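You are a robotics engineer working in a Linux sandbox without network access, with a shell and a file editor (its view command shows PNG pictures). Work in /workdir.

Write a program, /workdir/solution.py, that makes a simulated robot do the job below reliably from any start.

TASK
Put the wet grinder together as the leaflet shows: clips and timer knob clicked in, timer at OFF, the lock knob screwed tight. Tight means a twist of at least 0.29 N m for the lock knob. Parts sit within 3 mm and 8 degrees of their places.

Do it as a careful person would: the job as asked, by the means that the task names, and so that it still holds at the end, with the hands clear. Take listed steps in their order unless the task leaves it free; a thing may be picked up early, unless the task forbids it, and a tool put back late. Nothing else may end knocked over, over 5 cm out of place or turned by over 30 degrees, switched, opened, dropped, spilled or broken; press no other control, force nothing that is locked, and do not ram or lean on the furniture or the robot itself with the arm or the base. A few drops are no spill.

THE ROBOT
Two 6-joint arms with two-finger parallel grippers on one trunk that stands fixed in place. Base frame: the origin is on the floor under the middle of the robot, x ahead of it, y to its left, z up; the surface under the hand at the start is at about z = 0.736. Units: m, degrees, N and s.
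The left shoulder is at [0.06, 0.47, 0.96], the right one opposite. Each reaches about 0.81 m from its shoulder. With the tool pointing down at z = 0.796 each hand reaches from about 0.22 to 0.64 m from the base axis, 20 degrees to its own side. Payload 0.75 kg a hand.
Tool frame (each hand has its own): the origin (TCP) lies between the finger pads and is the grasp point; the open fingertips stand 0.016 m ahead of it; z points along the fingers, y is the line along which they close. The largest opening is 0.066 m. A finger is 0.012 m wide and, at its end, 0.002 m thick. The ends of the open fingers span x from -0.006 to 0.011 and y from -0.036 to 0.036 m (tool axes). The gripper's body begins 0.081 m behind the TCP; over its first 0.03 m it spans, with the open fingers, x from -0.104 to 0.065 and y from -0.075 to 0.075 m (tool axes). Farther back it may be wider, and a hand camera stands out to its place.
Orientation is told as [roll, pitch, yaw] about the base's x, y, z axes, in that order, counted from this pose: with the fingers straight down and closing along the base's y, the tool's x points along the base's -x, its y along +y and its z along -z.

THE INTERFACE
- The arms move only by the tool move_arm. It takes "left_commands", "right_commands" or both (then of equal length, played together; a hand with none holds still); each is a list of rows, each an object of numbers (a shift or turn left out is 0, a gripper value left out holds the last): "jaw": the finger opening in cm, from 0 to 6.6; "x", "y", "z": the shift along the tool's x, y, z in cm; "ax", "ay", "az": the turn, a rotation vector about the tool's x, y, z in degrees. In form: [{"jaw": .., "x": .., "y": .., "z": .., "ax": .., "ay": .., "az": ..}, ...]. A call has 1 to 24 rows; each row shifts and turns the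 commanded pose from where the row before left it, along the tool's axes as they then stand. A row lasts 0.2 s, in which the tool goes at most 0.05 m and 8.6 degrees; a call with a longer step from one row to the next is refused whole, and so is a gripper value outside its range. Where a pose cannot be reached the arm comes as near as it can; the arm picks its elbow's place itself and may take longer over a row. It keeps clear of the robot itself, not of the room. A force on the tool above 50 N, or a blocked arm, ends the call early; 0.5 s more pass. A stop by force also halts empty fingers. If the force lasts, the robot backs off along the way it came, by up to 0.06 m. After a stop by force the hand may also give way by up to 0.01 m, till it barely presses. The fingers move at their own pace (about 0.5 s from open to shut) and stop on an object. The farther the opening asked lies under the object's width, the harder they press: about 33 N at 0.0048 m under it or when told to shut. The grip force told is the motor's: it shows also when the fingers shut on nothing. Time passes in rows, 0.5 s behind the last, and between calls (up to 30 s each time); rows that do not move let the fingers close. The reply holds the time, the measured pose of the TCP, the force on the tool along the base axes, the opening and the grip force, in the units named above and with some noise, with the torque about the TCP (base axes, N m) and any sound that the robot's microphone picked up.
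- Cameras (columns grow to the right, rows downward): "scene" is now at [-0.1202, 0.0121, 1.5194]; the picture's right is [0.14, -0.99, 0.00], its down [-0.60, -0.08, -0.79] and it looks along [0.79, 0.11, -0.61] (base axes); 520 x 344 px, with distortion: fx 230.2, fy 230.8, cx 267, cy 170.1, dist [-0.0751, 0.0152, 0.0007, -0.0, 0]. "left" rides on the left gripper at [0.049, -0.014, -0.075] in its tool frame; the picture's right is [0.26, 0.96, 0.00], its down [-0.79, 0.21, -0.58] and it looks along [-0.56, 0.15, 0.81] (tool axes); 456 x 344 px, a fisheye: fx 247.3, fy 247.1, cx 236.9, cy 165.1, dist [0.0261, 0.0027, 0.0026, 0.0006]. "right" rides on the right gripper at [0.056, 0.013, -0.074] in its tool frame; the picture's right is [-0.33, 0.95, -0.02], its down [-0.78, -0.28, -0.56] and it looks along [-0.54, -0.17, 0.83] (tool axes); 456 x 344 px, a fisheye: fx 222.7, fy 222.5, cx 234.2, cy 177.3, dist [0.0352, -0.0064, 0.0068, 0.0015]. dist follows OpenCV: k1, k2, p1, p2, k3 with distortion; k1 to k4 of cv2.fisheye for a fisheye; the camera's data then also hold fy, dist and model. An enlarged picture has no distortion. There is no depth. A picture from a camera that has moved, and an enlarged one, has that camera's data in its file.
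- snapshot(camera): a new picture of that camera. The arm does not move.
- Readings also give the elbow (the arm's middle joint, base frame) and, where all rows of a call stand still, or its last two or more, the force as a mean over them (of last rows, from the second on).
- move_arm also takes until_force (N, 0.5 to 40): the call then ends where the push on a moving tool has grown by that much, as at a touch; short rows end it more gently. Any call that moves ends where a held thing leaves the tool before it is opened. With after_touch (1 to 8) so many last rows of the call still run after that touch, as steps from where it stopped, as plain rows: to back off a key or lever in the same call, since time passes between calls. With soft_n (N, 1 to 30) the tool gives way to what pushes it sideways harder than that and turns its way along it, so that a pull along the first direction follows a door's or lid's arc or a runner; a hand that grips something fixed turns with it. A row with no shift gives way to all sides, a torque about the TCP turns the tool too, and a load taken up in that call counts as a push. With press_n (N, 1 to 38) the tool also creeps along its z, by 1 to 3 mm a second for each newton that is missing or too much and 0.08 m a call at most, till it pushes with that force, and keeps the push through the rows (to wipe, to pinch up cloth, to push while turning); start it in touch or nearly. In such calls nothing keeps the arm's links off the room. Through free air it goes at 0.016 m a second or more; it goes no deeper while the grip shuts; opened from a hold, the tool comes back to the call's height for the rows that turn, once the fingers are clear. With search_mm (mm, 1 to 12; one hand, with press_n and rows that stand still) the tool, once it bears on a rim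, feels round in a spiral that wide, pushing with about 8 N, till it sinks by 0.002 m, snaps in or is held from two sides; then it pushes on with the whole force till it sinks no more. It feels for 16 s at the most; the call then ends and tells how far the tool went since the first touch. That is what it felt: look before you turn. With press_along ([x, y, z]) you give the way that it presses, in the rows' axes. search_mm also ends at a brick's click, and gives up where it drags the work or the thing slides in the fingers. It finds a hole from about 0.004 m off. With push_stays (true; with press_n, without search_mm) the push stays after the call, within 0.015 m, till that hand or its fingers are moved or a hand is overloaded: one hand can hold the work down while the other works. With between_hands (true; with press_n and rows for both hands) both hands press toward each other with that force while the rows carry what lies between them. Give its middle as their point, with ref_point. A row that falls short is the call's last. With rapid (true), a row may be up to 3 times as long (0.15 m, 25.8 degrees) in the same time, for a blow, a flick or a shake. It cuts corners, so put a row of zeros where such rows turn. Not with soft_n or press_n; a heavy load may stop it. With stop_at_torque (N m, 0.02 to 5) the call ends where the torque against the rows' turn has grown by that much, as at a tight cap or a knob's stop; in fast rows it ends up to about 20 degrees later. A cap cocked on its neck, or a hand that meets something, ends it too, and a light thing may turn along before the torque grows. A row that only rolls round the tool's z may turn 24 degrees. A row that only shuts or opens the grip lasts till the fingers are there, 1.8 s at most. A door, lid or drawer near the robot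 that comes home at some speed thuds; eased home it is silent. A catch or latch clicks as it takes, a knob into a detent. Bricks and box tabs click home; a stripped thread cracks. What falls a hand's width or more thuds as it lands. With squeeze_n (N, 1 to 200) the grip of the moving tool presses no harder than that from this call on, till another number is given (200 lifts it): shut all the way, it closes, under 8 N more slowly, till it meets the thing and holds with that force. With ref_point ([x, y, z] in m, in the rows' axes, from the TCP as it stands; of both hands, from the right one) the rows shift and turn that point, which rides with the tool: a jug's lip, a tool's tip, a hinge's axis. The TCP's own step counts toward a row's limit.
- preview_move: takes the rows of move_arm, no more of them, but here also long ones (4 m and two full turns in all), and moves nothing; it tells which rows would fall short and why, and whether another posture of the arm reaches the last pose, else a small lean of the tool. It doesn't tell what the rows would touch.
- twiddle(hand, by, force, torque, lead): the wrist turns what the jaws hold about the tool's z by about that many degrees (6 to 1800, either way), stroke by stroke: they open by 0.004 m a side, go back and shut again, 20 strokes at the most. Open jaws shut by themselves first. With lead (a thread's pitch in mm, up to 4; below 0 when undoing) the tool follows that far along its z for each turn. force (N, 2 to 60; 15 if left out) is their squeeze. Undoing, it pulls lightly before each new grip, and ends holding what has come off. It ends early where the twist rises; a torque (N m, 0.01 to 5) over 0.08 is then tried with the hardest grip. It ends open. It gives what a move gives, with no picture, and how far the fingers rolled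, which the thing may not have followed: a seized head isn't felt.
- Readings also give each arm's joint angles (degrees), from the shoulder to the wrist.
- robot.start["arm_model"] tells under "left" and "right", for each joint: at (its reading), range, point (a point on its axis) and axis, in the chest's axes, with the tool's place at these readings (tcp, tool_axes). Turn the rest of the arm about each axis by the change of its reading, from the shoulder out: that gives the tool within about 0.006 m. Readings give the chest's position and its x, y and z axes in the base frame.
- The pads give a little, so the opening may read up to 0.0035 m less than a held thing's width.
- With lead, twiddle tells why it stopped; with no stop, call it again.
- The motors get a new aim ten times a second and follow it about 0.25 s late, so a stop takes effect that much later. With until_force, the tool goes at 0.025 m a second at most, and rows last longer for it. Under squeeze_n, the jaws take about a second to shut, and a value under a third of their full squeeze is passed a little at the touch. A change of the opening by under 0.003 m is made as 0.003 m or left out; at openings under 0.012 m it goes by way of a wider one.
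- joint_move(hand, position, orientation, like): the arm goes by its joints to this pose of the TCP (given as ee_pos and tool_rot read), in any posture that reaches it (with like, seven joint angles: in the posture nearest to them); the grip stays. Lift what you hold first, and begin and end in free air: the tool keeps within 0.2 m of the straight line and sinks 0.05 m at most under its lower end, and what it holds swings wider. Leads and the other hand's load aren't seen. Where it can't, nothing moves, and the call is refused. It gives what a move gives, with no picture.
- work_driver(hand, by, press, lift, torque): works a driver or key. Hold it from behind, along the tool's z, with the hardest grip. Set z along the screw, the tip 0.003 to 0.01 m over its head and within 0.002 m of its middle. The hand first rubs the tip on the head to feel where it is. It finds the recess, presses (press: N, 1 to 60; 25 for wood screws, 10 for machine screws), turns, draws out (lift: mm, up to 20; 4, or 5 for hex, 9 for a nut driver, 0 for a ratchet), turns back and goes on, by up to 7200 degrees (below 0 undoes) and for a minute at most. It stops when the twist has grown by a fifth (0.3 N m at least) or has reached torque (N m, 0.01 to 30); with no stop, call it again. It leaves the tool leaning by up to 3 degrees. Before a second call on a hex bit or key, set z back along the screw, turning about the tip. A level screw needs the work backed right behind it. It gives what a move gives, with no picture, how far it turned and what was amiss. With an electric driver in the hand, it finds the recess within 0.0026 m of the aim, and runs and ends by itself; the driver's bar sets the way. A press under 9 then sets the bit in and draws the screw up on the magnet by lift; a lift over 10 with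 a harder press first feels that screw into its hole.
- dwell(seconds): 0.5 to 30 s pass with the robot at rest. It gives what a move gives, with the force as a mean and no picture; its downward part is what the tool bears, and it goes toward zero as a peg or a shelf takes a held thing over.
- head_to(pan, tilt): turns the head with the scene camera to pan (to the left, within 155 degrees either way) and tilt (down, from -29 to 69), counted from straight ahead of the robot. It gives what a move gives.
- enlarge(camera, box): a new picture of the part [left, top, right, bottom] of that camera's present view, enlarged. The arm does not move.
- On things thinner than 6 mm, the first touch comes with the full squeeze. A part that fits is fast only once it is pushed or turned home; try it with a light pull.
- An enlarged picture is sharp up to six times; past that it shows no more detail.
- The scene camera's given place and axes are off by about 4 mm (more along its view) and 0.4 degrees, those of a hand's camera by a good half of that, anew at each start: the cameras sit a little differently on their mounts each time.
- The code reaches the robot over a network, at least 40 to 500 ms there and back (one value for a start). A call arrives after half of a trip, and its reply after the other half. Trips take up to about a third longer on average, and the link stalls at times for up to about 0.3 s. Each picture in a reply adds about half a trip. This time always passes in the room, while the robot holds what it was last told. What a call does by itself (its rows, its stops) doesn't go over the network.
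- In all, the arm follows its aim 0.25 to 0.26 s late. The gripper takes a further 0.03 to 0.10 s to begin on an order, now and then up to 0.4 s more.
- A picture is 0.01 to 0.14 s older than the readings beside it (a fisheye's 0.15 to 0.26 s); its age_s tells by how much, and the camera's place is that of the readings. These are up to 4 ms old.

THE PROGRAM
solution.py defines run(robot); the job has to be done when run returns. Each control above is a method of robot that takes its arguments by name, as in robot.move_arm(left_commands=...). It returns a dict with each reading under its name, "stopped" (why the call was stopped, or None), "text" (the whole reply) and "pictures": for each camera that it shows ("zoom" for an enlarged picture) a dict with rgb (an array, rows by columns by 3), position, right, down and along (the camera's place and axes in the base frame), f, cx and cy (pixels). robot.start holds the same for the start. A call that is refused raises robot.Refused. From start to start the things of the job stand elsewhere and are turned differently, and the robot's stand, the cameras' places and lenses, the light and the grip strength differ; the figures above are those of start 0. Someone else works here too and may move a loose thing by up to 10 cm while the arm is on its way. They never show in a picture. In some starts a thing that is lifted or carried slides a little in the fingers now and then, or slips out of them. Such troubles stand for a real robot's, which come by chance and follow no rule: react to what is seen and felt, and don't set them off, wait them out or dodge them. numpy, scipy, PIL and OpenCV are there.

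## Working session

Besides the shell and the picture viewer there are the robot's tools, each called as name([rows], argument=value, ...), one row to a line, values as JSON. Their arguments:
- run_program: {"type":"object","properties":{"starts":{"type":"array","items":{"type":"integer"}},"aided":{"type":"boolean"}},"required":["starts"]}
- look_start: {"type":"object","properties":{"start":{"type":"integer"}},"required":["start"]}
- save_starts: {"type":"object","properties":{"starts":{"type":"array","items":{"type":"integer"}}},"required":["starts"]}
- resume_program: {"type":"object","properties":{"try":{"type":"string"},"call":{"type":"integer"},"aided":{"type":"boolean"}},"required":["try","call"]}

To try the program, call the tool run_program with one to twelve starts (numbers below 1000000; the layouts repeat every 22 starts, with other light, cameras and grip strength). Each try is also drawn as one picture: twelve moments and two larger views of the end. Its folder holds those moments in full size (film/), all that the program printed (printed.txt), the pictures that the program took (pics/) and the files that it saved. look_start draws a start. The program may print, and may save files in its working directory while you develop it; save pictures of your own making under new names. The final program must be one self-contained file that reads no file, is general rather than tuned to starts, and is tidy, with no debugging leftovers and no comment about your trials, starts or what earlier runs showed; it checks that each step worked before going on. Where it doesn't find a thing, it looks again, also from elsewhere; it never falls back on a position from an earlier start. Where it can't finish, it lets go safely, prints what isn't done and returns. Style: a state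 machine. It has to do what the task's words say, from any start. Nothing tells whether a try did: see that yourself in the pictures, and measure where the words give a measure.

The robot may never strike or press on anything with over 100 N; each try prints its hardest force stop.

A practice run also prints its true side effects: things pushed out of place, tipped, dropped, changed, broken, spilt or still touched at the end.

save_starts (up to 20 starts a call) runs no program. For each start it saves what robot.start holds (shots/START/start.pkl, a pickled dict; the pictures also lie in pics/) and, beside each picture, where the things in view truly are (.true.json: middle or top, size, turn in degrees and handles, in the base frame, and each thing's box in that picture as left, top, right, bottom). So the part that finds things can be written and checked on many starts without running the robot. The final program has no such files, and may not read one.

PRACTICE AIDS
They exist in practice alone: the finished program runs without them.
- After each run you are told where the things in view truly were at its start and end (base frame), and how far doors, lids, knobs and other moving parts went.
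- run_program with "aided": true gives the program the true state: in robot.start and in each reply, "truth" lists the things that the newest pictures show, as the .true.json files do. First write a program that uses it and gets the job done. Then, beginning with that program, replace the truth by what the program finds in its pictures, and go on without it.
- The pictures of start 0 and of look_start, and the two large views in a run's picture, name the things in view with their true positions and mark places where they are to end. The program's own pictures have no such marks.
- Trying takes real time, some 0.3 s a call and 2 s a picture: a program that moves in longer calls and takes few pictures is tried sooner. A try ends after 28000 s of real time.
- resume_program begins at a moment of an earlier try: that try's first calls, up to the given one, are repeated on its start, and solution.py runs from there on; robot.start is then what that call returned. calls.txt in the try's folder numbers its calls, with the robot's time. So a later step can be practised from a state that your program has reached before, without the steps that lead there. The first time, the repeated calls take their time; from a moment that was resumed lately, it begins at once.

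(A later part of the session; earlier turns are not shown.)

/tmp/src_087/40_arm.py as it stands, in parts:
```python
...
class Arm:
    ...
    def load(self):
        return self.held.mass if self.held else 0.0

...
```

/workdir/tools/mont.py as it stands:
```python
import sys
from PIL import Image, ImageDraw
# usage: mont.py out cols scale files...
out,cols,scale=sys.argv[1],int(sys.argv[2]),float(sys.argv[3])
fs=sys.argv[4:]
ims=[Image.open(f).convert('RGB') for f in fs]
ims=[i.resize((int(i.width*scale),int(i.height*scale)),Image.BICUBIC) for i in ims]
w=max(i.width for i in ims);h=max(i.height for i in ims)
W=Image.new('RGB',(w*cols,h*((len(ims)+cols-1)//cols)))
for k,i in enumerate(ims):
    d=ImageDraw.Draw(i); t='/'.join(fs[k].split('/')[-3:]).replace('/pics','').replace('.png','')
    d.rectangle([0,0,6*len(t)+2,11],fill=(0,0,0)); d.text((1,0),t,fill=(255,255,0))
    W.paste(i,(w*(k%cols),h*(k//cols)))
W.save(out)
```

```bash
cd /workdir && sed -n 303,405p src/70_job.py; cat src/40_arm.py
```

```text
        self.tow(plan, shift)
        arm.set_jaw(plan.width + 2 * PICK_GAP)
        self.jolt()
        arm.slide(shifted(arm.hand.world, 0.02 * UP - 0.07 * arm.hand.world[:3, 2]), 25 * MM)
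        if not self.look(base):
            raise Trouble("the base has not followed the hand")
        self.pulls += 3 * (np.linalg.norm(base.at - before) < 10 * MM)
        return self.pull_base

    def tow(self, plan, shift):
        """Draws the base step by step; where it lags behind, harder and with a little lift."""
        arm, base, reach, extra = self.arm, self.scene.base, 25 * MM, np.zeros(3)
        for k in range(7):
            step = shift * min(1, reach / np.linalg.norm(shift))
            before, way = arm.tip(arm.hand.world), self.planner.towing(arm, step)
            if len(way) < 4:
                return
            arm.push(way, 12 * unit(step) + extra + max(extra @ unit(step), 0) * UP, gentle=True)
            note("force", arm.force, arm.q / DEG)
            arm.relax()
            after, lost = arm.tip(arm.hand.world), arm.width < plan.width - 5 * MM
            moved, lag = (after - before) * FLAT, (arm.tip(arm.pose_at(way[-1])) - after) * FLAT
            reach, extra = 25 * MM + np.linalg.norm(moved), np.clip(extra + 0.35 * lag / MM, -6, 6)
            base.T = shifted(base.T, moved / (1 + lost))
            self.belief.loosen(base, spread([4, 4, 0] + lost * np.abs(moved) / (3 * MM), (0, 0, 4)))
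            self.look(base)
            note("pulled", arm.side, step / MM, moved / MM, extra, yaw_of(base.world) / DEG)
            shift = self.planner.base_shift(0.008)
            if shift is None or lost or k and np.linalg.norm(moved) < 3 * MM:
                return

    # states: one part after the other

    def choose(self):
        """Decides what the next part of the leaflet needs."""
        self.rounds, self.stage = self.rounds + 1, self.choose
        if not self.todo or self.rounds > 3 * PATIENCE or self.setbacks > PATIENCE:
            return self.finish
        part = self.part
        if self.ear.snapped and (part.name == "clip" or part.seated()):
            return self.tick_off
        if not part.found:
            return self.find
        if part.seated() and not part.teeters() and self.presses < (5 if part.name == "clip" else 3):
            return {"clip": self.click, "timer knob": self.click, "lock knob": self.screw}.get(part.name, self.tick_off)
        if part.name == "sleeve" and abs(self.skew()) > 4 * DEG:
            self.spin = -self.skew()
            return self.turn_cradle
        taken = [other.seat.T for other in self.scene.named(part.name) if other.done]
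        plans = []
        for T in part.sized(part.kind.seats):
            if not any(np.allclose(T, other, atol=0.01) for other in taken):
                part.seat = Frame(T, self.scene.named(part.kind.on)[0])
                plans.append(self.planner.plan(part))
        self.plan = plan = min(plans, key=lambda plan: plan.cost)
        if plan.cost > (80 if self.setbacks else 40):
            return self.examine
        part.seat, self.spin = plan.seat, plan.spin
        note("plan", part.name, plan.arm.side, plan.cost, 180 - tilt_of(plan.hand) / DEG, plan.stopover is not None, plan.spin / DEG)
        return self.turn_cradle if plan.spin else self.pick

    def look_round(self):
        """Looks from the head, with the hands out of the way, for all that is missing."""
        scene = self.scene
        self.use(None)
        scene.check_base()
        scene.search(scene.head, scene.overview(), scene.parts)
        return self.choose

    def find(self):
        """Looks for the missing part, first from the head and then from the hands."""
        scene, part = self.scene, self.part
        self.look_round()
        for k, target in enumerate(scene.hiding_places(part)):
            if part.found:
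                break
            self.use(self.nearer(target))
            turn = 40 * ((k + self.setbacks) % 3 - 1)
            steep = part.handled and scene.in_drum(target)
            if steep and self.peer(target, 0.25, turn / 2, 30, 150 * (-1) ** k) or self.peer(target, 0.32, turn, 10):
                view = scene.eyes[self.arm].whole()
                self.look(view=view)
                scene.search(scene.eyes[self.arm], view, [part])
        if not part.found:
            raise Trouble(f"the {part.name} is not to be seen")
        return self.choose

    def examine(self):
        """Takes closer looks at a part that seems to lie where no hand can take it well."""
        part = self.part
        self.use(self.nearer(part.at))
        views = [(0, 30, 150 * s) if self.scene.in_drum(part.at) else (40 * s, 15) for s in (-1, 1)]
        seen = [self.scene.inspect(self.arm, part) for view in views if self.peer(part.at, 0.22, *view)]
        if self.setbacks % 2 or not all(seen):
            part.lose()
        raise Trouble(f"no good hold brings the {part.name} to its place")

    def turn_cradle(self):
        """Turns the cradle by its hub."""
        cradle = self.scene.cradle
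        plan = self.planner.stroke(cradle, self.spin, self.arm)
        note("stroke", plan.arm.side, self.spin / DEG, plan.spin / DEG, 180 - tilt_of(plan.hand) / DEG)
        self.close_on(plan)


# ---------------------------------------------------------------- the arms

class Trouble(Exception):
    """A step did not work."""


UPPER_ARM = np.array([0.05955, 0, 0.3])
FOREARM, WRIST = 0.3, 0.1997
LOWEST = np.array([-150, -100, 26, -165, 11, -170]) * DEG  # the wrist stays bent: straight, it may flip
HIGHEST = np.array([150, 68, 150, 165, 122, 170]) * DEG
STIFFNESS = np.array([2.6, 4.6, 4.6, 4.6, 4.6, 4.6]) / DEG  # N m per radian
GENTLE = np.array([1.2, 0.65, 1.0, 3.0, 2.0, 3.0]) * DEG  # the joints' steps per row under a heavy load
SLIGHT, LIGHT, HEAVY = 0.05, 0.2, 0.75  # kg
FAR_OUT = 58 * DEG  # beyond this angle the shoulder lifts little more than the arm itself
FINGERS_DOWN = np.diag([-1.0, 1.0, -1.0])


def tool_pose(p, heading, tilt):
    return pose(p, rot_z(heading) @ rot_y(np.pi - tilt))


def forward(q):
    """The tool's pose from the shoulder, and the twists that the joints give it."""
    waist = rot_z(q[0])
    elbow = waist @ rot_y(q[1]) @ UPPER_ARM
    forearm = waist @ rot_y(q[1] + q[2]) @ rot_z(q[3])
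    wrist = elbow + FOREARM * forearm[:, 2]
    R = forearm @ rot_y(q[4]) @ rot_z(q[5])
    p = wrist + WRIST * R[:, 2]
    axes = np.array([UP, waist[:, 1], waist[:, 1], forearm[:, 2], forearm[:, 1], R[:, 2]])
    pivots = np.array([0 * p, 0 * p, elbow, wrist, wrist, wrist])
    return pose(p, R), np.vstack([np.cross(axes, p - pivots).T, axes.T])


def backward(T):
    """Joint angles for any number of tool poses from the shoulder."""
    x, y, z = np.moveaxis(T[..., :3, 3] - WRIST * T[..., :3, 2], -1, 0)
    upper, kink = np.linalg.norm(UPPER_ARM), np.arctan2(UPPER_ARM[0], UPPER_ARM[2])
    bend = np.arccos(np.clip((x * x + y * y + z * z - upper ** 2 - FOREARM ** 2) / (2 * upper * FOREARM), -1, 1))
    q1, q3 = np.arctan2(y, x), bend + kink
    q2 = np.arctan2(np.hypot(x, y), z) - np.arctan2(FOREARM * np.sin(bend), upper + FOREARM * np.cos(bend)) - kink
    c1, s1, c3, s3 = (f(a)[..., None] for a in (q1, q2 + q3) for f in (np.cos, np.sin))
    out, side, up = c1 * T[..., 0, :] + s1 * T[..., 1, :], c1 * T[..., 1, :] - s1 * T[..., 0, :], T[..., 2, :]
    under, along = c3 * out - s3 * up, s3 * out + c3 * up
    q4, q6 = np.arctan2(side[..., 2], under[..., 2]), np.arctan2(along[..., 1], -along[..., 0])
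    return np.stack([q1, q2, q3, q4, np.arccos(np.clip(along[..., 2], -1, 1)), q6], -1)


def leeway(q):
    """How far the nearest joint is from the end of its range."""
    return np.minimum(q - LOWEST, HIGHEST - q).min(-1)


def sag(q, way, load):
    """How far the soft joints come to rest from their aim after moving the given way."""
    weight = 6.1 * np.sin(q[1] + 11.2 * DEG) + 3.7 * np.sin(q[1] + q[2]) + 0.2
    moment = -load * forward(q)[1][2]
    give = np.array([0, 0.175 * weight + 0.15, 0.33, 0, 0.03, 0]) + moment * [0, 2.33, 1.75, 3, 3, 3]
    friction = np.array([0.15, 0.085 * weight + 0.55 + 0.72 * moment[1], 0.43, 0.15, 0.22, 0.22])
    return (give - way * friction) * DEG


def eased(count):
    """Shares of a way for so many rows, slower at both ends."""
    pace = np.minimum(np.minimum(np.arange(count), np.arange(count)[::-1]) + 1, 2.5)
    return np.cumsum(pace) / pace.sum()


class Links(Frame):
    """The arm from shoulder to tool. Its unknowns are the joints' offsets and their give under load."""
    size = 9

    def __init__(self, parent):
        super().__init__(parent=parent)
        self.errors = np.zeros(self.size)
        self.read(np.zeros(6), 0.0)

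    @staticmethod
    def bending(q, load):
        """What each unknown adds to the joint angles."""
        levers = -forward(q)[1][2]
        torque = 9.8 * load * levers + [0, 14, 11, 0, 3.5, 0] * levers - [0, 6, 4, 0, 0, 0]
        return np.c_[np.eye(6), np.diag(torque)[:, [1, 2, 4]]]

    def read(self, q, load):
        self.q, self.effect = q, self.bending(q, load)
        self.nudge(0)

    def basis(self):
        return self.twists

    def nudge(self, change):
        self.errors = self.errors + change
        self.T, twists = forward(self.q + self.effect @ self.errors)
        self.twists = twists @ self.effect


class Ear:
    """Remembers whether the last sound of a push fit was that of going home."""

    def __init__(self):
        self.snapped = False

    def hear(self, reply):
        for sound in re.findall(r"\b(snap|pop)\b", reply["text"].partition("heard")[2]):
            self.snapped = sound == "snap"


class Arm:
    """One arm: where its hand truly is, and moves that allow for its soft joints."""

    def __init__(self, robot, side, belief, ear):
        self.robot, self.side, self.belief, self.ear = robot, side, belief, ear
        self.sign = 1 if side == "left" else -1
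        self.root = pose((0.06, self.sign * 0.47, 0.96))
        self.shoulder, self.tool, self.hand, self.grip, self.camera = (Frame() for _ in range(5))
        self.links = Links(self.shoulder)
        mount = inverse(self.told_pose(robot.start)) @ camera_pose(robot.start["pictures"][side])
        belief.put(self.shoulder, None, self.root, spread(2.5, 0.2))
        belief.loosen(self.links, np.array([1.0, 1.0, 1.0, 2.0, 2.0, 2.0, 0.1, 0.1, 0.4]) * DEG)
        belief.put(self.tool, self.links, np.eye(4), spread(1.5, (0.7, 0.7, 2.0)))
        belief.put(self.hand, self.tool, np.eye(4), spread(0.5, 0.12))
        belief.put(self.grip, self.hand, pose(FINGERTIP), spread(0, 0))
        belief.put(self.camera, self.hand, mount, spread(2.3, 0.23))
        self.fingers = [Body(FINGERS[s], parent=self.hand) for s in (-1, 1)]
        self.palm = Body(palm_shape(mount[:3, 3]), parent=self.hand)
        self.held = None
        self.spent = False  # whether the shoulder may be too weak to lift what is held
        self.aim = None  # the pose that the robot was last told, while that is known exactly
        self.bias = np.zeros((3, 6))  # what the joints sag beyond the rule, by their way: none, up, down
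        self.take(robot.start)

    # readings

    def told_pose(self, reply):
        R = Rotation.from_euler("xyz", reply[self.side + "_tool_rot"], degrees=True).as_matrix()
        return pose(reply[self.side + "_ee_pos"], R @ FINGERS_DOWN)

    @property
    def load(self):
        return self.held.mass if self.held else 0.0

    @property
    def stretched(self):
        """Below this angle of the elbow, it strains the arm when shoulder and elbow work against each other."""
        return (55 + 12 * self.load if self.load > LIGHT else 52) * DEG

    def take(self, reply):
        q = np.radians(reply[self.side + "_joint angles"])[[0, 1, 3, 4, 5, 6]]
        q[[0, 3, 5]] *= -self.sign
        T, twists = forward(q)
        scaled = twists / spread(1, 1)[:, None]
        miss = difference(self.told_pose(reply), self.root @ T) / spread(1, 1)
        self.q = q + np.linalg.solve(scaled.T @ scaled + np.eye(6) / DEG ** 2, scaled.T @ miss)
        keep = np.exp(-np.abs(self.q - self.links.q).max() / (15 * DEG))
        self.links.read(self.q, self.load)
        self.hand.T = nudged(np.eye(4), keep * difference(self.hand.T, np.eye(4)))
        self.belief.loosen(self.hand, spread(0.6, 0.15) * (1 + self.load) * np.sqrt(1 - keep ** 2), keep)
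        self.reply, self.width = reply, reply[self.side + "_gripper_width"]
        self.force, self.torque = np.array(reply[self.side + "_contact_force"]), np.array(reply[self.side + "_moment"])
        for finger, s in zip(self.fingers, (-1, 1)):
            finger.T = pose((0, s * self.width / 2, 0))

    def joints(self, poses):
        """The joint readings at which the hand truly has these poses."""
        T = inverse(self.shoulder.T) @ poses @ inverse(self.tool.T @ self.hand.T)
        q = backward(T)
        return q - (self.links.bending(q, self.load) if q.ndim == 1 else self.links.effect) @ self.links.errors

    def pose_at(self, q):
        return self.shoulder.T @ forward(q + self.links.effect @ self.links.errors)[0] @ self.tool.T @ self.hand.T

    def tip(self, T):
        """Where the fingertips are, or what they hold, when the hand has a pose."""
        return apply(T, self.held.seen_from(self.hand)[:3, 3] if self.held else FINGERTIP)

    def leaning(self, point, angle):
        """The turn about a point that leans a hand toward the shoulder."""
        return about(point, rotation(angle * unit(np.cross(point - self.root[:3, 3], UP))))

    def leaned(self, T, elbow=LOWEST[2], shoulder=np.inf):
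        """The pose, leaned about its tip as far as the arm's length demands."""
        lean = self.leaning(self.tip(T), 0.3 * DEG)
        for _ in range(100):
            q = self.joints(T)
            if q[2] > elbow and (q[1] < min(shoulder, HIGHEST[1]) or q[2] > self.stretched):
                break
            T = lean @ T
        return T

    def above(self, T, height):
        """The pose raised, and leaned so far that the shoulder goes up with a stretched elbow; if spent, no higher than it is."""
        shoulder = self.joints(T)[1] - 0.5 * height if height > MM else np.inf
        if self.held and self.spent:
            return self.spared(self.leaned(shifted(T, height * UP), 28 * DEG, max(shoulder, self.q[1])), 5 * height)
        return self.leaned(shifted(T, height * UP), 28 * DEG, shoulder)

    def spared(self, T, more=0.0):
        """The pose, leaned outward a little about a weighty load so that the shoulder need not lift it."""
        lean = self.leaning(self.tip(T), -0.1 * DEG)
        for _ in range(int(10 + 30 * self.load + 10 * more / DEG) * (self.load > LIGHT)):
            q = self.joints(T)
            if q[1] > self.q[1] or q[2] < 28 * DEG:
                break
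            T = lean @ T
        return T

    def swayed(self, T, shift):
        """The pose with its tip shifted by the wrist alone."""
        wrist = apply(T, -WRIST * UP)
        lever = self.tip(T) - wrist
        return about(wrist, rotation(np.cross(lever, shift) / (lever @ lever))) @ T

    # commands

    def jump(self, q):
        """Goes to a posture by a move that tells the robot its aim anew."""
        aim = self.root @ forward(q)[0]
        angles = Rotation.from_matrix(aim[:3, :3] @ FINGERS_DOWN).as_euler("xyz", degrees=True)
        self.aim, like = None, np.degrees(np.insert(q * [-self.sign, 1, 1, -self.sign, 1, -self.sign], 2, 0))
        self.take(self.robot.joint_move(hand=self.side, position=aim[:3, 3].tolist(), orientation=angles.tolist(),
                                        like=like.tolist()))
        self.check_stop()
        self.aim = aim

    def check_stop(self):
        if self.reply["stopped"] or "out of reach" in self.reply["text"]:
            raise Trouble(f"the {self.side} arm was stopped: {self.reply['stopped'] or 'out of reach'}")

    def rows_to(self, aim, least):
        twist = difference(aim, self.aim)
        count = int(max(np.linalg.norm(twist[:3]) / 0.049, np.linalg.norm(twist[3:]) / (8.5 * DEG), least)) + 1
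        rows = []
        for _ in range(count):
            step = self.aim[:3, :3].T @ twist.reshape(2, 3).T / count
            rows.append(dict(zip(("x", "y", "z", "ax", "ay", "az"), np.r_[step[:, 0] * 100, step[:, 1] / DEG].tolist())))
            self.aim = nudged(self.aim, twist / count)
        return rows

    def send(self, rows, **how):
        aim, self.aim = self.aim, None
        for k in range(0, len(rows), 24):
            self.take(self.robot.move_arm(**{self.side + "_commands": rows[k:k + 24]}, **how))
            self.ear.hear(self.reply)
            self.check_stop()
        self.aim = aim

    def aim_for(self, q, way, force=0.0):
        torque = np.broadcast_to(force, 3) @ forward(q)[1][:3]
        return q - sag(q, way, self.load) - self.bias[way, range(6)] + (torque + 0.16 * way * np.abs(torque)) / STIFFNESS

    def follow(self, postures, force=0.0, jaw=None, jaw_row=0, free=True, gentle=False, **how):
        """Goes through joint postures, one for each row, pushing with a force on top of carrying the load.

        Where the way was free, the miss at its end corrects later moves.
        """
        rows, last, way = [], self.q, np.zeros(6, int)
        if self.aim is None:
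            self.jump(self.aim_for(last, way))
        for q, push in zip(postures, np.broadcast_to(force, (len(postures), 3))):
            slight = max(0.08, 0.1 * np.abs(q - last)[1:3].max() / DEG)
            moving = np.abs(q - last) > np.array([0.03, slight, slight, 0.15, 0.1, 0.2]) * DEG
            least = np.abs((q - last) / GENTLE).max() * (gentle or self.load > (SLIGHT if q[1] > FAR_OUT else HEAVY))
            way, last = np.where(moving, np.sign(q - last).astype(int), way), np.where(moving, q, last)
            if moving[1] != moving[2] and q[2] < self.stretched - 5 * DEG:
                way[1:3] = way[1 + moving[2]]
            rows += self.rows_to(self.root @ forward(self.aim_for(q, way, push))[0], least)
        if jaw is not None:
            rows[jaw_row]["jaw"] = float(np.clip(jaw * 100, 0, 6.6))
        self.send(rows, **how)
        if free:
            miss = self.q - postures[-1]
            self.bias += 0.25 * np.clip(miss, -0.6 * DEG, 0.6 * DEG) * np.where(np.array([0, 1, -1])[:, None] == way, 1, 0.4)
            if abs(miss[1]) > 0.7 * DEG:  # after a stall, the robot may drop its aim without saying so
                self.aim = None
            if self.load < LIGHT and np.linalg.norm(forward(self.q)[1][:3] @ miss) > 35 * MM:
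                self.aim = None
                raise Trouble(f"the {self.side} hand has not got to its goal")

    def line(self, goal, step):
        """Postures along the straight way of the hand to a pose."""
        twist = difference(goal, self.hand.world)
        count = int(max(np.linalg.norm(twist[:3]) / step, np.linalg.norm(twist[3:]) / (6 * DEG)) + 1.9)
        return np.array([self.joints(nudged(self.hand.world, share * twist)) for share in eased(count)])

    def slide(self, goal, step=12 * MM, **how):
        self.trace(self.line(goal, step), **how)

    def trace(self, postures, **how):
        if leeway(postures).min() < -3 * DEG or np.abs(np.diff(np.vstack([self.q, postures]), axis=0)).max() > 1.5:
            raise Trouble(f"the {self.side} arm does not reach that far")
        self.follow(postures, **how)

    def push(self, postures, force, **how):
        """Moves in touch with something; a stop by force or torque only ends the move."""
        try:
            self.trace(postures, force=force, free=False, **how)
        except Trouble as trouble:
            note(str(trouble)[:80])
            if self.aim is not None:
                raise

    def relax(self):
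        self.push(np.array([self.q] * 2), 0)

    def set_jaw(self, width, **how):
        """Moves the fingers alone; what became of that shows in their opening."""
        with contextlib.suppress(Trouble):
            self.send([{"jaw": float(np.clip(width * 100, 0, 6.6))}], **how)

    def cloud(self, width):
        """Points on the hand at an opening, and the room that each needs."""
        points = np.vstack([FINGERS[s].cloud(5 * MM) + [0, s * width / 2, 0] for s in (-1, 1)]
                           + [self.palm.shape.cloud(11 * MM)])
        return points, MM + 0.1 * (FINGERTIP[2] - points[:, 2])
```

```bash
cd /workdir && awk '$2>1335' runs/088_start240/calls.txt | awk '{printf "%s:%s:%s ", $1,$2,substr($4,1,4)} END{print ""}' | fold -w 220; cd runs/088_start240/pics && python ../../../tools/mont.py /tmp/m.png 4 0.75 690_left.png 695_left.png 698_left.png 703_zoom.png 713_zoom.png 721_left.png 724_left.png 730_zoom.png 741_left.png 745_left.png 749_zoom.png 755_left.png; for f in 695 698 721 724 741 745; do python -c "
import json;d=json.load(open('${f}_left.json'));print('$f',d['position'],d['along'])"; done
```

```text
633:1337.4:move 634:1339.3:move 635:1341.8:move 636:1343.2:move 637:1343.5:snap 638:1350.1:move 639:1351.5:move 640:1351.8:snap 641:1354.3:move 642:1356.0:move 643:1358.5:move 644:1360.5:move 645:1360.8:enla 646:1363.3:j
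oin 647:1365.0:move 648:1365.3:enla 649:1367.8:join 650:1369.6:move 651:1369.9:enla 652:1372.3:join 653:1374.1:move 654:1374.4:enla 655:1376.7:join 656:1380.0:move 657:1381.0:join 658:1382.6:move 659:1383.8:move 660:1385
.3:move 661:1387.0:move 662:1387.3:snap 663:1394.0:move 664:1396.2:move 665:1396.5:snap 666:1398.0:move 667:1399.6:move 668:1401.3:move 669:1404.0:move 670:1406.5:move 671:1406.8:enla 672:1409.3:join 673:1411.0:move 674:
1411.3:enla 675:1413.5:join 676:1419.1:move 677:1424.8:move 678:1428.2:move 679:1429.5:move 680:1431.0:move 681:1432.6:move 682:1432.9:snap 683:1439.7:move 684:1441.1:move 685:1441.4:snap 686:1443.3:move 687:1447.1:move 
688:1448.2:join 689:1448.5:enla 690:1449.9:enla 691:1451.4:enla 692:1452.0:enla 693:1452.6:enla 694:1457.2:move 695:1457.5:snap 696:1459.0:move 697:1460.6:move 698:1462.3:move 699:1464.0:move 700:1469.3:move 701:1469.6:e
nla 702:1471.0:snap 703:1474.1:move 704:1475.3:move 705:1476.6:move 706:1478.8:move 707:1480.0:move 708:1481.5:move 709:1483.2:move 710:1483.5:snap 711:1489.3:move 712:1490.3:join 713:1493.8:move 714:1494.1:snap 715:1495
.6:move 716:1497.2:move 717:1498.4:move 718:1499.7:move 719:1501.3:move 720:1505.9:move 721:1506.2:snap 722:1507.9:move 723:1509.1:move 724:1510.3:move 725:1512.1:move 726:1513.3:move 727:1514.6:move 728:1515.8:move 729:
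1517.0:move 730:1518.2:move 731:1519.4:move 732:1521.1:move 733:1521.4:snap 734:1525.7:move 735:1526.7:join 736:1527.0:enla 737:1527.8:enla 
695 [0.4709, 0.0948, 0.9994] [0.0163, -0.9744, -0.2241]
698 [0.6557, 0.2899, 0.8225] [0.994, -0.0013, -0.1086]
721 [0.6566, 0.2896, 0.8263] [0.9948, 0.006, -0.1009]
724 [0.7269, 0.2979, 0.8992] [0.1031, -0.2142, -0.9714]
741 [0.6076, 0.3186, 0.9124] [-0.0711, -0.1225, -0.9899]
745 [0.5452, 0.311, 0.8892] [0.7454, 0.1934, -0.638]
```

View /tmp/m.png

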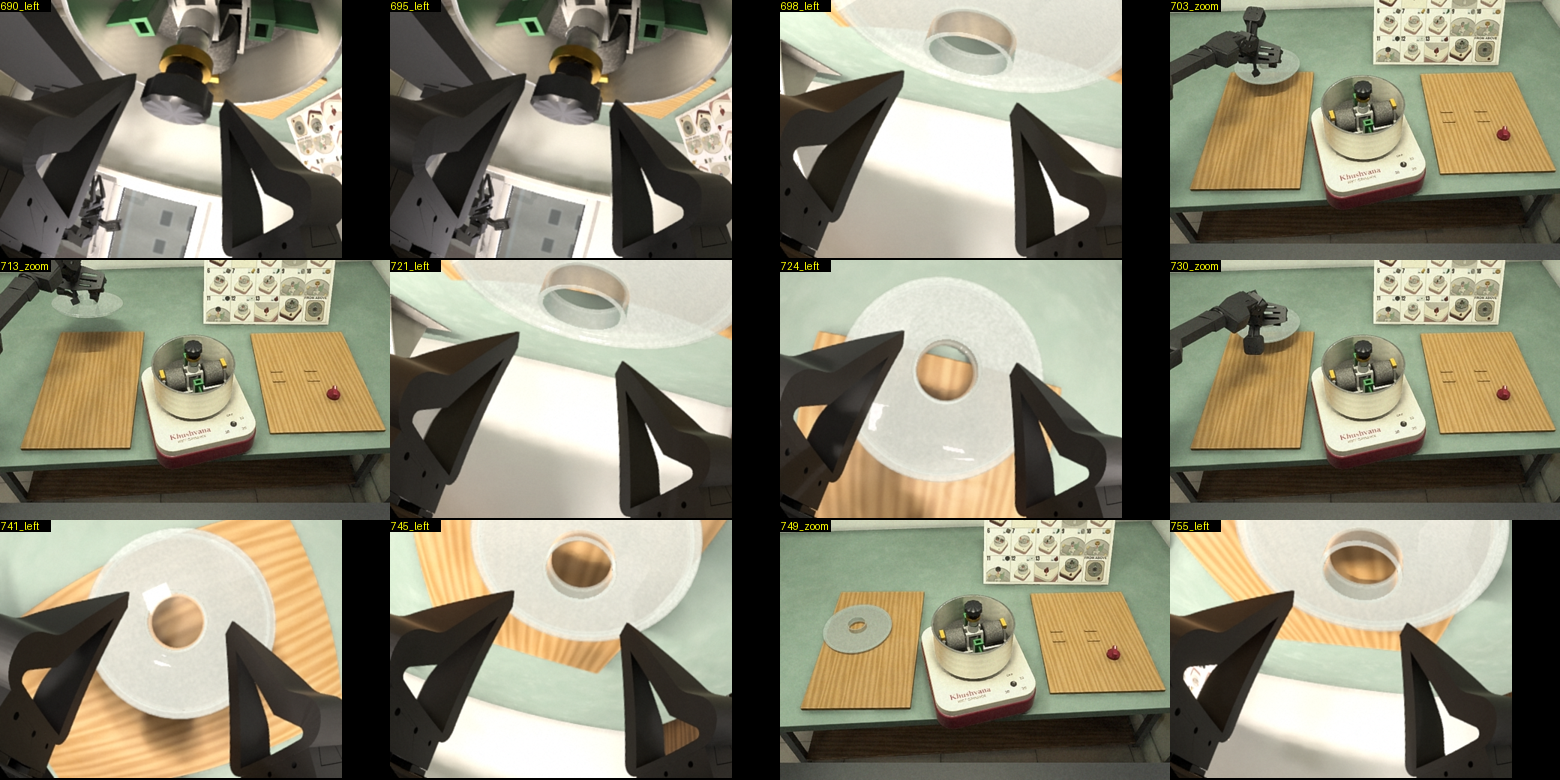

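```bash
cd /workdir && cat src/60_planner.py
```

```text
# ---------------------------------------------------------------- planning holds and ways

PICK_GAP, RELEASE_GAP = 14 * MM, 7 * MM  # how much wider than a part the fingers open
HOVER = 35 * MM
ANY = (-np.inf, np.inf)
LEDGE = [pose(R=rot_z(a * DEG)) @ place(-133, 0, BASE_TOP + 27.9) for a in (-24, -12, 0, 12)]  # for a stone, beside the drum


def distances(points, obstacles, limit):
    low, high = (f(points.reshape(-1, 3), axis=0) for f in (np.min, np.max))
    near = [body for body in obstacles
            if np.linalg.norm(body.middle - np.clip(body.middle, low, high)) < 1.1 * body.shape.reach + limit]
    return np.min([np.full(points.shape[:-1], limit)] + [body.distance(points, limit) for body in near], axis=0)


def strain(arm, poses, care, shoulder=ANY):
    """How awkward hand poses are for an arm whose shoulder should stay in a range; infinite where it does not reach them.

    The more care a heavy load or a fine fit needs, the more a stretched elbow counts.
    """
    q = arm.joints(poses)
    _, _, elbow, roll, pitch, spin = np.moveaxis(np.abs(q) / DEG, -1, 0)
    cost = ((0.12 + care) * (np.maximum(56 - elbow, 0) / 10) ** 2 + (np.maximum(47 - elbow, 0) / 9) ** 2
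            + 0.2 * (roll / 70) ** 2 + 0.2 * (np.maximum(28 - pitch, 0) / 8) ** 2 + 0.25 * (spin / 140) ** 4)
    cost = cost + np.minimum(0.6 * np.abs(q[..., 1] - np.clip(q[..., 1], *shoulder)) / DEG, 5)
    return np.where(leeway(q) > 1.5 * DEG, cost, np.inf)


def crowding(arm, T, opening, obstacles, most=5 * MM, every=1):
    """How tight it is around the hand in a pose; infinite where it does not fit."""
    points, need = (values[::every] for values in arm.cloud(min(opening, WIDEST)))
    gaps = distances(apply(T, points), obstacles, 2 * most)
    for shaft in [apply(inverse(T), body.point(SHAFT)) for body in obstacles if body.name == "base"]:
        gaps, need = np.r_[gaps, arm.palm.shape.distance(shaft).min() - 3 * MM], np.r_[need, most]
    room = min((gaps / np.minimum(need, most)).min(), gaps.min() / MM)
    return 1.5 * (2 - room) ** 3 + 100 * max(0.7 - room, 0) ** 2 if gaps.min() > -0.5 * most else np.inf


def stop_short(arm, T, opening, obstacles, slack, berth=5 * MM, every=1):
    """The cost of the lack of room around a pose, and how far over it, up to a slack, the hand best stops."""
    best = (np.inf, 0.0)
    for height in np.arange(slack, -MM, -5 * MM):
        cost = crowding(arm, shifted(T, height * UP), opening, obstacles, berth, every)
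        best = min(best, (cost + 400 * height, height))
        if cost >= best[0]:
            break
    return best


class Options:
    """The poses in which a hand can hold a part that stands somewhere, by hold and by like turn of the part.

    Each of the helps is a cost, a spin of the cradle and a motion that brings the hand where the arm reaches better.
    """
    slack = 0.0  # how much higher the hand may stay where room is short

    def __init__(self, arm, part, where, grips, widths, extra, rise, obstacles, helps=(), shoulder=ANY):
        care = part.mass
        if part.name == "clip" and np.allclose(where, part.seat.world):
            care, where, obstacles = 1.0, part.goal, [body for body in obstacles if body.name != "stone"]
        self.arm, self.widths, self.obstacles, self.berth = arm, widths, obstacles, part.kind.berth
        self.poses = (where @ part.sized(part.kind.alike))[None] @ grips[:, None]
        slant = self.poses[..., 2, 1]
        self.cost = np.where((self.poses[..., 2, 2] < 0.05) & (np.abs(slant) < 0.6), extra[:, None] + (slant / 0.3) ** 2, np.inf)
        fair = np.isfinite(self.cost)
        helps = [(0, 0, np.eye(4)), *helps]
        costs = [cost + sum(strain(arm, pose(z * UP) @ motion @ self.poses[fair], care, shoulder) for z in (0, rise))
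                 for cost, _, motion in helps]
        self.spins = np.zeros(fair.shape)
        self.spins[fair] = np.array([spin for _, spin, _ in helps])[np.argmin(costs, axis=0)]
        self.cost[fair] += np.min(costs, axis=0)
        self.crowding, self.checks = np.zeros(fair.shape), np.zeros(fair.shape, int)

    def spin(self, hold):
        return self.spins[hold, self.cost[hold].argmin()]

    def best(self, hold=None):
        """The cost, the hold and the pose of the best option; the room is checked only as far as is needed."""
        while True:
            h = self.cost.min(1).argmin() if hold is None else hold
            index = h, self.cost[h].argmin()
            if self.checks[index] == 2 or np.isinf(self.cost[index]):
                return self.cost[index], h, self.poses[index]
            every = 1 if self.checks[index] else 11
            cost = stop_short(self.arm, self.poses[index], self.widths[h], self.obstacles, self.slack, self.berth, every)[0]
            self.cost[index] += cost - self.crowding[index]
            self.crowding[index], self.checks[index] = cost, self.checks[index] + 1

    def favour(self, other, weight):
        """Prefers, for each hold, the poses in which the wrist stands as in the other's best."""
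        best = other.poses[range(len(other.cost)), other.cost.argmin(1)]
        self.cost += weight * ((self.arm.joints(self.poses) - self.arm.joints(best[:, None]))[..., [3, 5]] ** 2).sum(-1)

    def shun(self, hands):
        """Makes the poses dearer in which the hand is turned as in one of these."""
        for hand in hands:
            self.cost += 2 * ((self.poses[..., :3, :3] * hand[:3, :3]).sum((-1, -2)) > 1 + 2 * np.cos(20 * DEG))

    def by_hold(self):
        return np.array([self.best(h)[0] for h in range(len(self.cost))])


class Plan:
    """Which arm takes a part in which hold, where it sets it down on the way, and how far the cradle is spun for it."""

    def __init__(self, cost, arm, part, hold, hand, stopover=None, spin=0.0):
        self.cost, self.arm, self.part, self.stopover, self.spin = cost, arm, part, stopover, spin
        self.width = part.kind.holds[hold].width * part.scale
        self.seat, self.hand, self.grip = part.seat, hand, inverse(part.world) @ hand

    def over(self, height):
        """The hand's pose at a height over its hold on the part as that now stands."""
        return self.arm.above(self.part.world @ self.grip, height)

    def turned(self, angle):
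        """The same plan with the hand farther round the part's axis."""
        plan = copy.copy(self)
        plan.grip = pose(R=rot_z(angle)) @ self.grip
        plan.hand = self.part.world @ plan.grip
        return plan


class Planner:
    def __init__(self, scene):
        self.scene = scene
        self.uneven = []  # places on the boards where nothing should be set down
        self.failed = []  # plans that did not work out
        self.fouling = {}  # by arm and kind: how near the hand comes to the part itself in each hold

    def rise(self, part):
        """How high over its seat a part is free to move sideways."""
        bottom = apply(part.seat.world, part.cloud())[:, 2].min()
        rim = self.scene.drum.point(self.scene.drum.shape.top * UP)[2] if "cradle" in (part.name, part.kind.on) else 0
        return max(part.entry, rim - bottom) + 10 * MM

    def options(self, arm, part, where, gap, rise, extra, helps=(), shoulder=ANY):
        grips = self.grips(part, part.kind.holds)
        widths = [hold.width * part.scale + gap for hold in part.kind.holds]
        if (arm, part.kind) not in self.fouling:
            self.fouling[arm, part.kind] = np.array([crowding(arm, part.world @ T, width - gap + PICK_GAP, [part], 2.5 * MM)
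                                                     for T, width in zip(grips, widths)])
        return Options(arm, part, where, grips, widths, extra + self.fouling[arm, part.kind], rise,
                       self.scene.obstacles(part), helps, shoulder)

    @staticmethod
    def shoulder_ranges(arm, part, point):
        """The shoulder's angles for taking a part at a point and for setting it down. It may not lift a stone far out."""
        if part.name != "stone":
            return ANY, ANY
        angle = np.clip(arm.joints(tool_pose(point, heading_of(point - arm.root[:3, 3]), 22 * DEG))[1], 28 * DEG, 47 * DEG)
        return (-np.inf, angle), (angle, np.inf)

    @staticmethod
    def grips(part, holds):
        grips = part.sized([hold.T for hold in holds])
        grips[:, :3, 3] += (part.scale - 1) * grips[:, :3, :3] @ FINGERTIP
        return grips

    def spins(self, part):
        angles = np.arange(-180, 180, 15) * DEG if part.kind.on == "cradle" else []
        return [(1 + 0.5 * abs(angle), angle, about(self.scene.base.at, rot_z(angle))) for angle in angles]

    def plan(self, part):
        """The easiest way to bring a part to its seat."""
        arms, own = self.scene.arms, np.array([hold.cost for hold in part.kind.holds])
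        if part.mass > HEAVY:
            arms = [min(arms, key=lambda arm: np.linalg.norm(part.at - arm.shoulder.at))]
        take, seat, lower, plans = {}, {}, {}, []
        for arm in arms:
            higher, lower[arm] = self.shoulder_ranges(arm, part, part.at)
            take[arm] = self.options(arm, part, part.world, PICK_GAP, HOVER, 0 * own, [(3, 0, arm.leaning(part.at, 12 * DEG))], higher)
            take[arm].shun([plan.hand for plan in self.failed if plan.arm is arm and plan.part is part])
            options = self.options(arm, part, part.seat.world, RELEASE_GAP, part.entry + 7 * MM, own, self.spins(part), lower[arm])
            options.slack = part.kind.slack
            seat[arm] = options.by_hold()
            take[arm].favour(options, 0.4 * (part.mass > HEAVY))
            costs = take[arm].by_hold() + seat[arm]
            h = costs.argmin()
            plans.append(Plan(costs[h], arm, part, *take[arm].best(h)[1:], spin=options.spin(h)))
        best, detour = min(plans, key=lambda plan: plan.cost), 5.0
        if best.cost > detour + min(costs.min() for costs in seat.values()):
            legs = []
            for where in self.stopovers(part):
                down = [self.options(arm, part, where, RELEASE_GAP, HOVER, take[arm].cost.min(1) + detour, (), lower[arm])
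                        for arm in arms if np.isfinite(take[arm].cost).any()]
                up = [self.options(arm, part, where, PICK_GAP, HOVER, seat[arm], (), self.shoulder_ranges(arm, part, where[:3, 3])[0])
                      for arm in arms if np.isfinite(seat[arm]).any()]
                legs += [(a.cost.min() + b.cost.min(), a, b, where) for a in down for b in up
                         if a.cost.min() + b.cost.min() < best.cost]
            for bound, down, up, where in sorted(legs, key=lambda leg: leg[0]):
                if bound > best.cost - 0.5:
                    break
                if down.cost.min() + up.best()[0] < best.cost and down.best()[0] + up.best()[0] < best.cost:
                    best = Plan(down.best()[0] + up.best()[0], down.arm, part, *take[down.arm].best(down.best()[1])[1:], where)
        return best

    def stopovers(self, part):
        """Free places on the boards, the base and the fitted cover where a part can lie for a new hold."""
        scene, base = self.scene, self.scene.base
        radius = np.linalg.norm(part.shape.half[:2])
        top = base.shape.solids[0].corners
        middle, half = (top.max(0) + top.min(0)) / 2, np.ptp(top, axis=0) / 2 - radius - 6 * MM
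        rim = [middle + half * (x, y, 0) for s in (-1, 1) for t in np.linspace(-0.85, 0.85, 7) for x, y in ((s, t), (t, s))]
        rim += list(0.06 * Round.spokes(1, 0.7))
        spots = scene.ground(np.vstack([base.point(rim), GRID[::3, ::3].reshape(-1, 3)]), part)
        foot = radius * (0.65 if part.name == "stone" else 1) + 4 * MM
        around = scene.ground(spots[:, None] + foot * Round.spokes(1, 0.7), part, -3 * MM)
        free = distances(spots + 8 * MM * UP, scene.known(part, base), 0.1) > radius + 8 * MM
        free &= (np.ptp(around[..., 2], axis=1) < MM) & (spots[:, 2] > scene.table.at[2] + MM)
        for point in self.uneven + [base.at, scene.drum.at]:
            free &= np.linalg.norm((spots - point)[:, :2], axis=1) > radius + 0.07
        free &= np.linalg.norm(spots - base.point(MM * np.array(STUB)), axis=1) > radius + 8 * MM
        free |= (around[..., 2] > base.point(0.17 * UP)[2]).all(1)
        far = np.max([np.linalg.norm((spots - arm.root[:3, 3])[:, :2], axis=1) for arm in scene.arms], axis=0)
        on_base = np.arange(len(spots)) < len(rim)
        chosen, free = list(np.flatnonzero(free & on_base)), free & ~on_base
        for _ in range(16):
            if free.any():
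                chosen.append(np.where(free, far, np.inf).argmin())
                free &= np.linalg.norm(spots - spots[chosen[-1]], axis=1) > 0.03
        rest = part.kind.rests[0]
        ledge = [T for T in base.world @ base.sized(LEDGE) if distances(T[:3, 3], scene.known(part, base, scene.drum), 0.1) > radius]
        return ledge * (part.name == "stone") + [part.resting(spots[k], rot_z(yaw * DEG) @ rest)
                                                 for k in chosen for yaw in np.arange(0, part.kind.period(rest), 20)]

    def settings(self, arm, where, rise):
        """The options for setting down the held part as it now lies in the hand."""
        return Options(arm, arm.held, where, arm.hand.seen_from(arm.held)[None], [arm.width + RELEASE_GAP], np.zeros(1),
                       rise, self.scene.obstacles(arm.held), [(4, 0, arm.leaning(where[:3, 3], 4 * DEG))],
                       (arm.q[1], np.inf) if arm.spent else ANY)

    def placing(self, arm, where, rise, like=None):
        """The best pose of the hand, or the one like a given pose, for setting down the held part at a place, if there is one."""
        options = self.settings(arm, where, rise)
        options.slack = arm.held.kind.slack
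        if like is not None:
            likeness = (options.poses[..., :3, :3] * like[:3, :3]).sum((-1, -2))
            options.cost[likeness < likeness.max()] = np.inf
        cost, _, T = options.best()
        return T if cost < np.inf else None

    def resting_place(self, arm):
        """The free place where the held part is most easily set down, if there is one."""
        places = [(self.settings(arm, where, HOVER), where) for where in self.stopovers(arm.held)]
        best = (np.inf, None)
        for options, where in sorted(places, key=lambda place: place[0].cost.min()):
            if options.cost.min() < best[0] and options.best()[0] < best[0]:
                best = (options.best()[0], where)
        return best[1]

    def pressing(self, part, busy):
        """The plan for pressing on a part with the shut fingertips."""
        presses, plans = CLIP_PRESSES if part.name == "clip" else KNOB_PRESSES, []
        helps = [(0.4 * cost, spin, motion) for cost, spin, motion in self.spins(part) if not self.scene.helper]
        for arm in (arm for arm in self.scene.arms if arm is not self.scene.helper):
            extra = np.array([press.cost for press in presses]) + 0.5 * (arm is not busy)
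            options = Options(arm, part, part.world, self.grips(part, presses), 0 * extra, extra, 10 * MM,
                              self.scene.obstacles(part), helps)
            cost, h, T = options.best()
            plans.append(Plan(cost, arm, part, 0, T, spin=options.spin(h)))
        return self.cheapest(plans, f"no hand can press the {part.name}")

    def steadying(self, arm, stone):
        """The pose in which shut fingertips rest on a stone's outer end, leaning away from the other hand."""
        outward = unit((stone.at - self.scene.cradle.at) * FLAT)
        R = rotation(25 * DEG * np.cross(UP, outward)) @ rot_z(heading_of(outward) - arm.sign * np.pi / 2) @ FINGERS_DOWN
        return pose(stone.at + stone.scale * (14 * outward + 28 * UP) * MM - R @ FINGERTIP, R)

    @staticmethod
    def cheapest(plans, complaint):
        best = min(plans, key=lambda plan: plan.cost)
        if np.isinf(best.cost):
            raise Trouble(complaint)
        return best

    # drawing things nearer

    def base_shift(self, worth):
        """The straight shift that brings the base nearest to the arms, clear of all else, if it gains enough reach."""
        scene, base = self.scene, self.scene.base
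        foot = base.shape.solids[1]
        outline = foot.surface(0.02)
        outline = outline[(outline[:, 2] < 2 * MM) & (foot.distance(outline + 0.02 * UP) > -MM)]
        outline = base.point(np.vstack([outline + z * UP for z in (-0.04, 0.005, 0.015, 0.04)]))
        shifts = np.array([(x, y, 0) for x in np.arange(0, -0.2, -0.005) for y in np.arange(-0.08, 0.081, 0.005)])
        length, moved = np.linalg.norm(shifts, axis=1), outline + shifts[:, None]
        overhang = (np.polyval(scene.front, moved[..., 1]) - moved[..., 0]).max(1)
        left, right = (np.linalg.norm((base.at + shifts - arm.root[:3, 3])[:, :2], axis=1) for arm in scene.arms)
        cost = (np.maximum(right, 0.53) + 1.5 * np.maximum(right, 0.6) + 0.4 * np.maximum(left, 0.53)
                + np.maximum(left, 0.6) + 3 * np.maximum(left, 0.62) + 0.1 * length + 1.2 * np.maximum(overhang, 0))
        free = (overhang < 40 * MM) & (moved[..., 0].min(1) > 0.205) & (cost < cost[length.argmin()] - worth) & (length > 9 * MM)
        needs = [(other, other.distance(outline, (3 if other in scene.boards else 8) * MM).min() - MM)
                 for other in scene.boards + scene.known(base)]
        for shift in shifts[free][np.argsort(cost[free])]:
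            if all(other.distance(outline + share * shift, 8 * MM).min() > need
                   for share in np.linspace(1, 0, 12) for other, need in needs):
                return shift
        return None

    def pulling(self, shift, busy):
        """The plan for taking the base by its shaft so as to shift it, if an arm reaches."""
        base, plans = self.scene.base, []
        for arm in self.scene.arms:
            own = np.array([hold.cost for hold in base.kind.holds]) + 0.3 * (arm is not busy)
            options = self.options(arm, base, base.world, 2 * PICK_GAP, HOVER, own)
            options.cost += 4 * (1 - (options.poses[..., :3, 1] @ unit(shift)) ** 2)
            options.cost += 2 * (arm.joints(options.poses)[..., 5] / (100 * DEG)) ** 4
            cost, h, T = options.best()
            plans += [Plan(cost, arm, base, h, T)] * int(cost < np.inf)
        return min(plans, key=lambda plan: plan.cost, default=None)

    @staticmethod
    def towing(arm, step):
        """Postures that draw the fingertips along a step.

        The hand swings round them, so that waist and wrist do the work and shoulder and elbow stand still.
        """
        T, shoulder, postures = arm.hand.world, arm.shoulder.at * FLAT, []
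        tip, wrist = apply(T, np.array([FINGERTIP, -WRIST * UP])) * FLAT
        reach, hand = np.linalg.norm(wrist - shoulder), np.linalg.norm(wrist - tip)
        side = np.sign(np.cross(shoulder - tip, wrist - tip)[2])
        for share in eased(int(np.linalg.norm(step) / (4 * MM)) + 3):
            inward = shoulder - tip - share * step
            cos = (inward @ inward + hand ** 2 - reach ** 2) / (2 * np.linalg.norm(inward) * hand)
            turn = heading_of(inward) + side * np.arccos(np.clip(cos, -1, 1)) - heading_of(wrist - tip)
            q = arm.joints(shifted(about(tip, rot_z(turn)) @ T, share * step))
            if not -0.35 < cos < 1 or leeway(q) < 0:
                break
            postures.append(np.r_[q[0], arm.q[1:3], q[3:]])
        return np.array(postures)

    def skimming(self, arm):
        """Postures in which the elbow raises the held part a little, it is towed nearer as far as there is room, and set down."""
        part, obstacles, bend = arm.held, self.scene.obstacles(arm.held), np.eye(6)[2] * DEG
        points = np.vstack([apply(part.seen_from(arm.hand), part.cloud()), arm.cloud(arm.width)[0][::3]])

        def room(q):
            return distances(apply(arm.pose_at(q), points), obstacles, 10 * MM).min()

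        way = [arm.q - bend, arm.q - 2.5 * bend]
        for q in self.towing(arm, 0.1 * unit((arm.shoulder.at - part.at) * FLAT)):
            if room(q - 2.5 * bend) < 5 * MM:
                break
            way.append(q - 2.5 * bend)
        while room(way[-1]) > 0 and leeway(way[-1]) > -3 * DEG:
            way.append(way[-1] + 0.4 * bend)
        return np.array(way)

    # turning things on the shaft

    @staticmethod
    def arc(arm, T, hub, angle):
        """How a hand that holds something as in T best turns it about the vertical: a cost, where it starts, how far it gets."""
        step = np.copysign(5 * DEG, angle)
        ring = np.array([about(hub, rot_z(k * step)) for k in range(144)]) @ T
        costs = strain(arm, ring, 0)
        costs[1:][np.abs(np.diff(arm.joints(ring), axis=0)).max(1) > 15 * DEG] = np.inf
        for count in range(min(int(angle / step) + 1, 60), 0, -1):
            worst = np.lib.stride_tricks.sliding_window_view(costs, count + 1).max(1)
            if worst.min() < 0.75:
                return worst.min(), ring[worst.argmin()], step * min(angle / step, count)
        return np.inf, T, 0.0

    def stroke(self, part, angle, busy):
        """The plan for taking a part that sits on the shaft so as to turn it by as much of an angle as can be."""
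        plans = []
        for arm in self.scene.arms:
            options = self.options(arm, part, part.world, PICK_GAP, 0, np.array([hold.cost for hold in part.kind.holds]))
            for h in np.unique(options.poses[:, 0, 2, 0].round(1), return_index=True)[1]:
                cost, T, spin = self.arc(arm, options.poses[h, 0], part.at, angle)
                cost += part.kind.holds[h].cost + 0.5 * (arm is not busy) + 2 * abs(angle) / max(abs(spin), DEG)
                cost += crowding(arm, T, options.widths[h], self.scene.obstacles()) + strain(arm, shifted(T, HOVER * UP), 0)
                plans.append(Plan(cost, arm, part, h, T, spin=spin))
        return self.cheapest(plans, f"no hand can turn the {part.name}")

    # ways through free air

    @staticmethod
    def ladder(arm, q, ceiling):
        """Postures that raise the hand step by step, leaning it where the arm's length or the wrist's range demands."""
        rungs, T = [q], arm.pose_at(q)
        while T[2, 3] < ceiling:
            T = arm.above(T, 15 * MM)
            for _ in range(12):
                q = arm.joints(T)
                if min(18 * DEG, rungs[0][4]) <= q[4] <= HIGHEST[4] + DEG and abs(q[3] - rungs[-1][3]) < 15 * DEG:
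                    break
                T = pose(T[:3, 3], arm.pose_at(np.r_[q[:3], rungs[-1][3:]])[:3, :3])
            if leeway(q) < -2 * DEG:
                break
            rungs.append(q)
        return np.array(rungs)

    @staticmethod
    def paced(corners, pace):
        """Postures, one for each row, along a line of postures, with a rest at its peak for the shoulder to get there."""
        corners = np.vstack([np.linspace(a, b, int(np.abs(b - a).max() / 0.1) + 2)[:-1]
                             for a, b in zip(corners, corners[1:])] + [corners[-1:]])
        poses = [forward(q)[0] for q in corners]
        steps = np.array([difference(b, a) for a, b in zip(poses, poses[1:])])
        rows = np.max([np.linalg.norm(steps[:, :3], axis=1) / 0.042, np.linalg.norm(steps[:, 3:], axis=1) / (7.8 * DEG),
                       np.abs(np.diff(corners, axis=0)).max(1) / (14 * DEG)], axis=0) / pace
        way = np.r_[0, np.cumsum(rows + 1e-6)]
        peak = (corners[:, 1] + corners[:, 2] / 2).argmin()
        stations = np.sort(np.r_[eased(int(way[-1]) + 3) * way[-1], [way[peak]] * 4 * int(0.01 < way[peak] < way[-1] - 0.01)])
        return np.array([np.interp(stations, way, joint) for joint in corners.T]).T

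    def route(self, arm, goal, jaw, lift):
        """Postures that raise the hand by at least the lift and lead it, with what it holds, over everything to a pose."""
        widths = np.linspace(arm.width, min(jaw, WIDEST), int(abs(jaw - arm.width) / 0.025 + 1.8))
        points, obstacles = np.vstack([arm.cloud(width)[0][::3] for width in widths]), self.scene.obstacles(arm.held)
        if arm.held:
            points = np.vstack([points, apply(arm.held.seen_from(arm.hand), arm.held.cloud())])
        if leeway(arm.joints(goal)) < -2 * DEG:
            raise Trouble(f"the {arm.side} arm does not reach that far")
        ladders = [self.ladder(arm, q, self.scene.table.at[2] + 0.36) for q in (arm.q, arm.joints(goal))]
        heights = [np.array([arm.pose_at(q)[2, 3] for q in ladder]) for ladder in ladders]
        best = (-np.inf, 0, 0, 0)
        for level in np.arange(min(h[0] for h in heights), max(h[-1] for h in heights) + 0.02, 0.02):
            i, j = (min((h < max(level, h[0] + least)).sum(), len(h) - 1) for h, least in zip(heights, (lift, 0)))
            corners = self.crossing(arm, ladders[0][i], ladders[1][j])
            if arm.held and arm.spent and best[1] > 8 * MM and corners[:, 1].min() < arm.q[1] - 0.3 * DEG:
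                break
            way = np.vstack([np.linspace(a, b, int(np.abs((b - a) * [3, 3, 2, 1, 1, 0.5]).max() / 0.1) + 2)
                             for a, b in zip(corners, corners[1:])])
            need = (30 if len(corners) > 2 and arm.load < LIGHT else 17 + 1.5 * arm.load) * MM  # a quick, stretched arm sinks
            room = min(distances(apply(arm.pose_at(self.levelled(arm, q, goal)), points), obstacles, need).min() for q in way)
            best = max(best, (room - need - 0.01 * level, room, i, j))
            if room >= min(need, 0.1 * np.abs(corners[-1] - corners[0]).max() - 2 * MM):
                break
        else:
            note("tight way", float(best[1] / MM))
            if best[1] < 0:
                raise Trouble(f"there is no free way for the {arm.side} hand")
        *_, i, j = best
        corners = np.vstack([ladders[0][:i], self.crossing(arm, ladders[0][i], ladders[1][j]), ladders[1][:j][::-1]])
        return np.array([self.levelled(arm, q, goal) for q in self.paced(corners, 0.55 if arm.load > LIGHT else 1.0)])

    @staticmethod
    def crossing(arm, a, b):
        """The corners of the way between two postures.

        Where it is stretched, the arm first goes up in shoulder and elbow, then down in both.
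        """
        if min(a[2], b[2]) > arm.stretched - 3 * DEG * (arm.load < LIGHT):
            return np.array([a, b])
        foot = a + (b - a) * np.clip((a[2] - arm.stretched) / (a[2] - b[2] + 1e-9), 0, 1)
        start, end = (foot, b) if b[2] < a[2] else (a, foot)
        top = (end if b[2] < a[2] else start).copy()
        top[1:3] = np.minimum(start, end)[1:3] - 0.6 * DEG * (arm.load > LIGHT and not arm.spent)
        top[4] = min(top[4] + ((end if b[2] < a[2] else start) - top).sum(), HIGHEST[4])
        return np.array([a, start, top, end, b])

    @staticmethod
    def levelled(arm, q, goal):
        """The posture with the wrist set so that the hand leans as much as at its goal and a heavy load stays level."""
        if arm.load < HEAVY:
            return q
        T = arm.pose_at(q)
        upright = rotation(np.cross(T[:3, :3] @ goal[2, :3], UP))
        return np.r_[q[:3], arm.joints(about(apply(T, -WRIST * UP), upright) @ T)[3:]]
```

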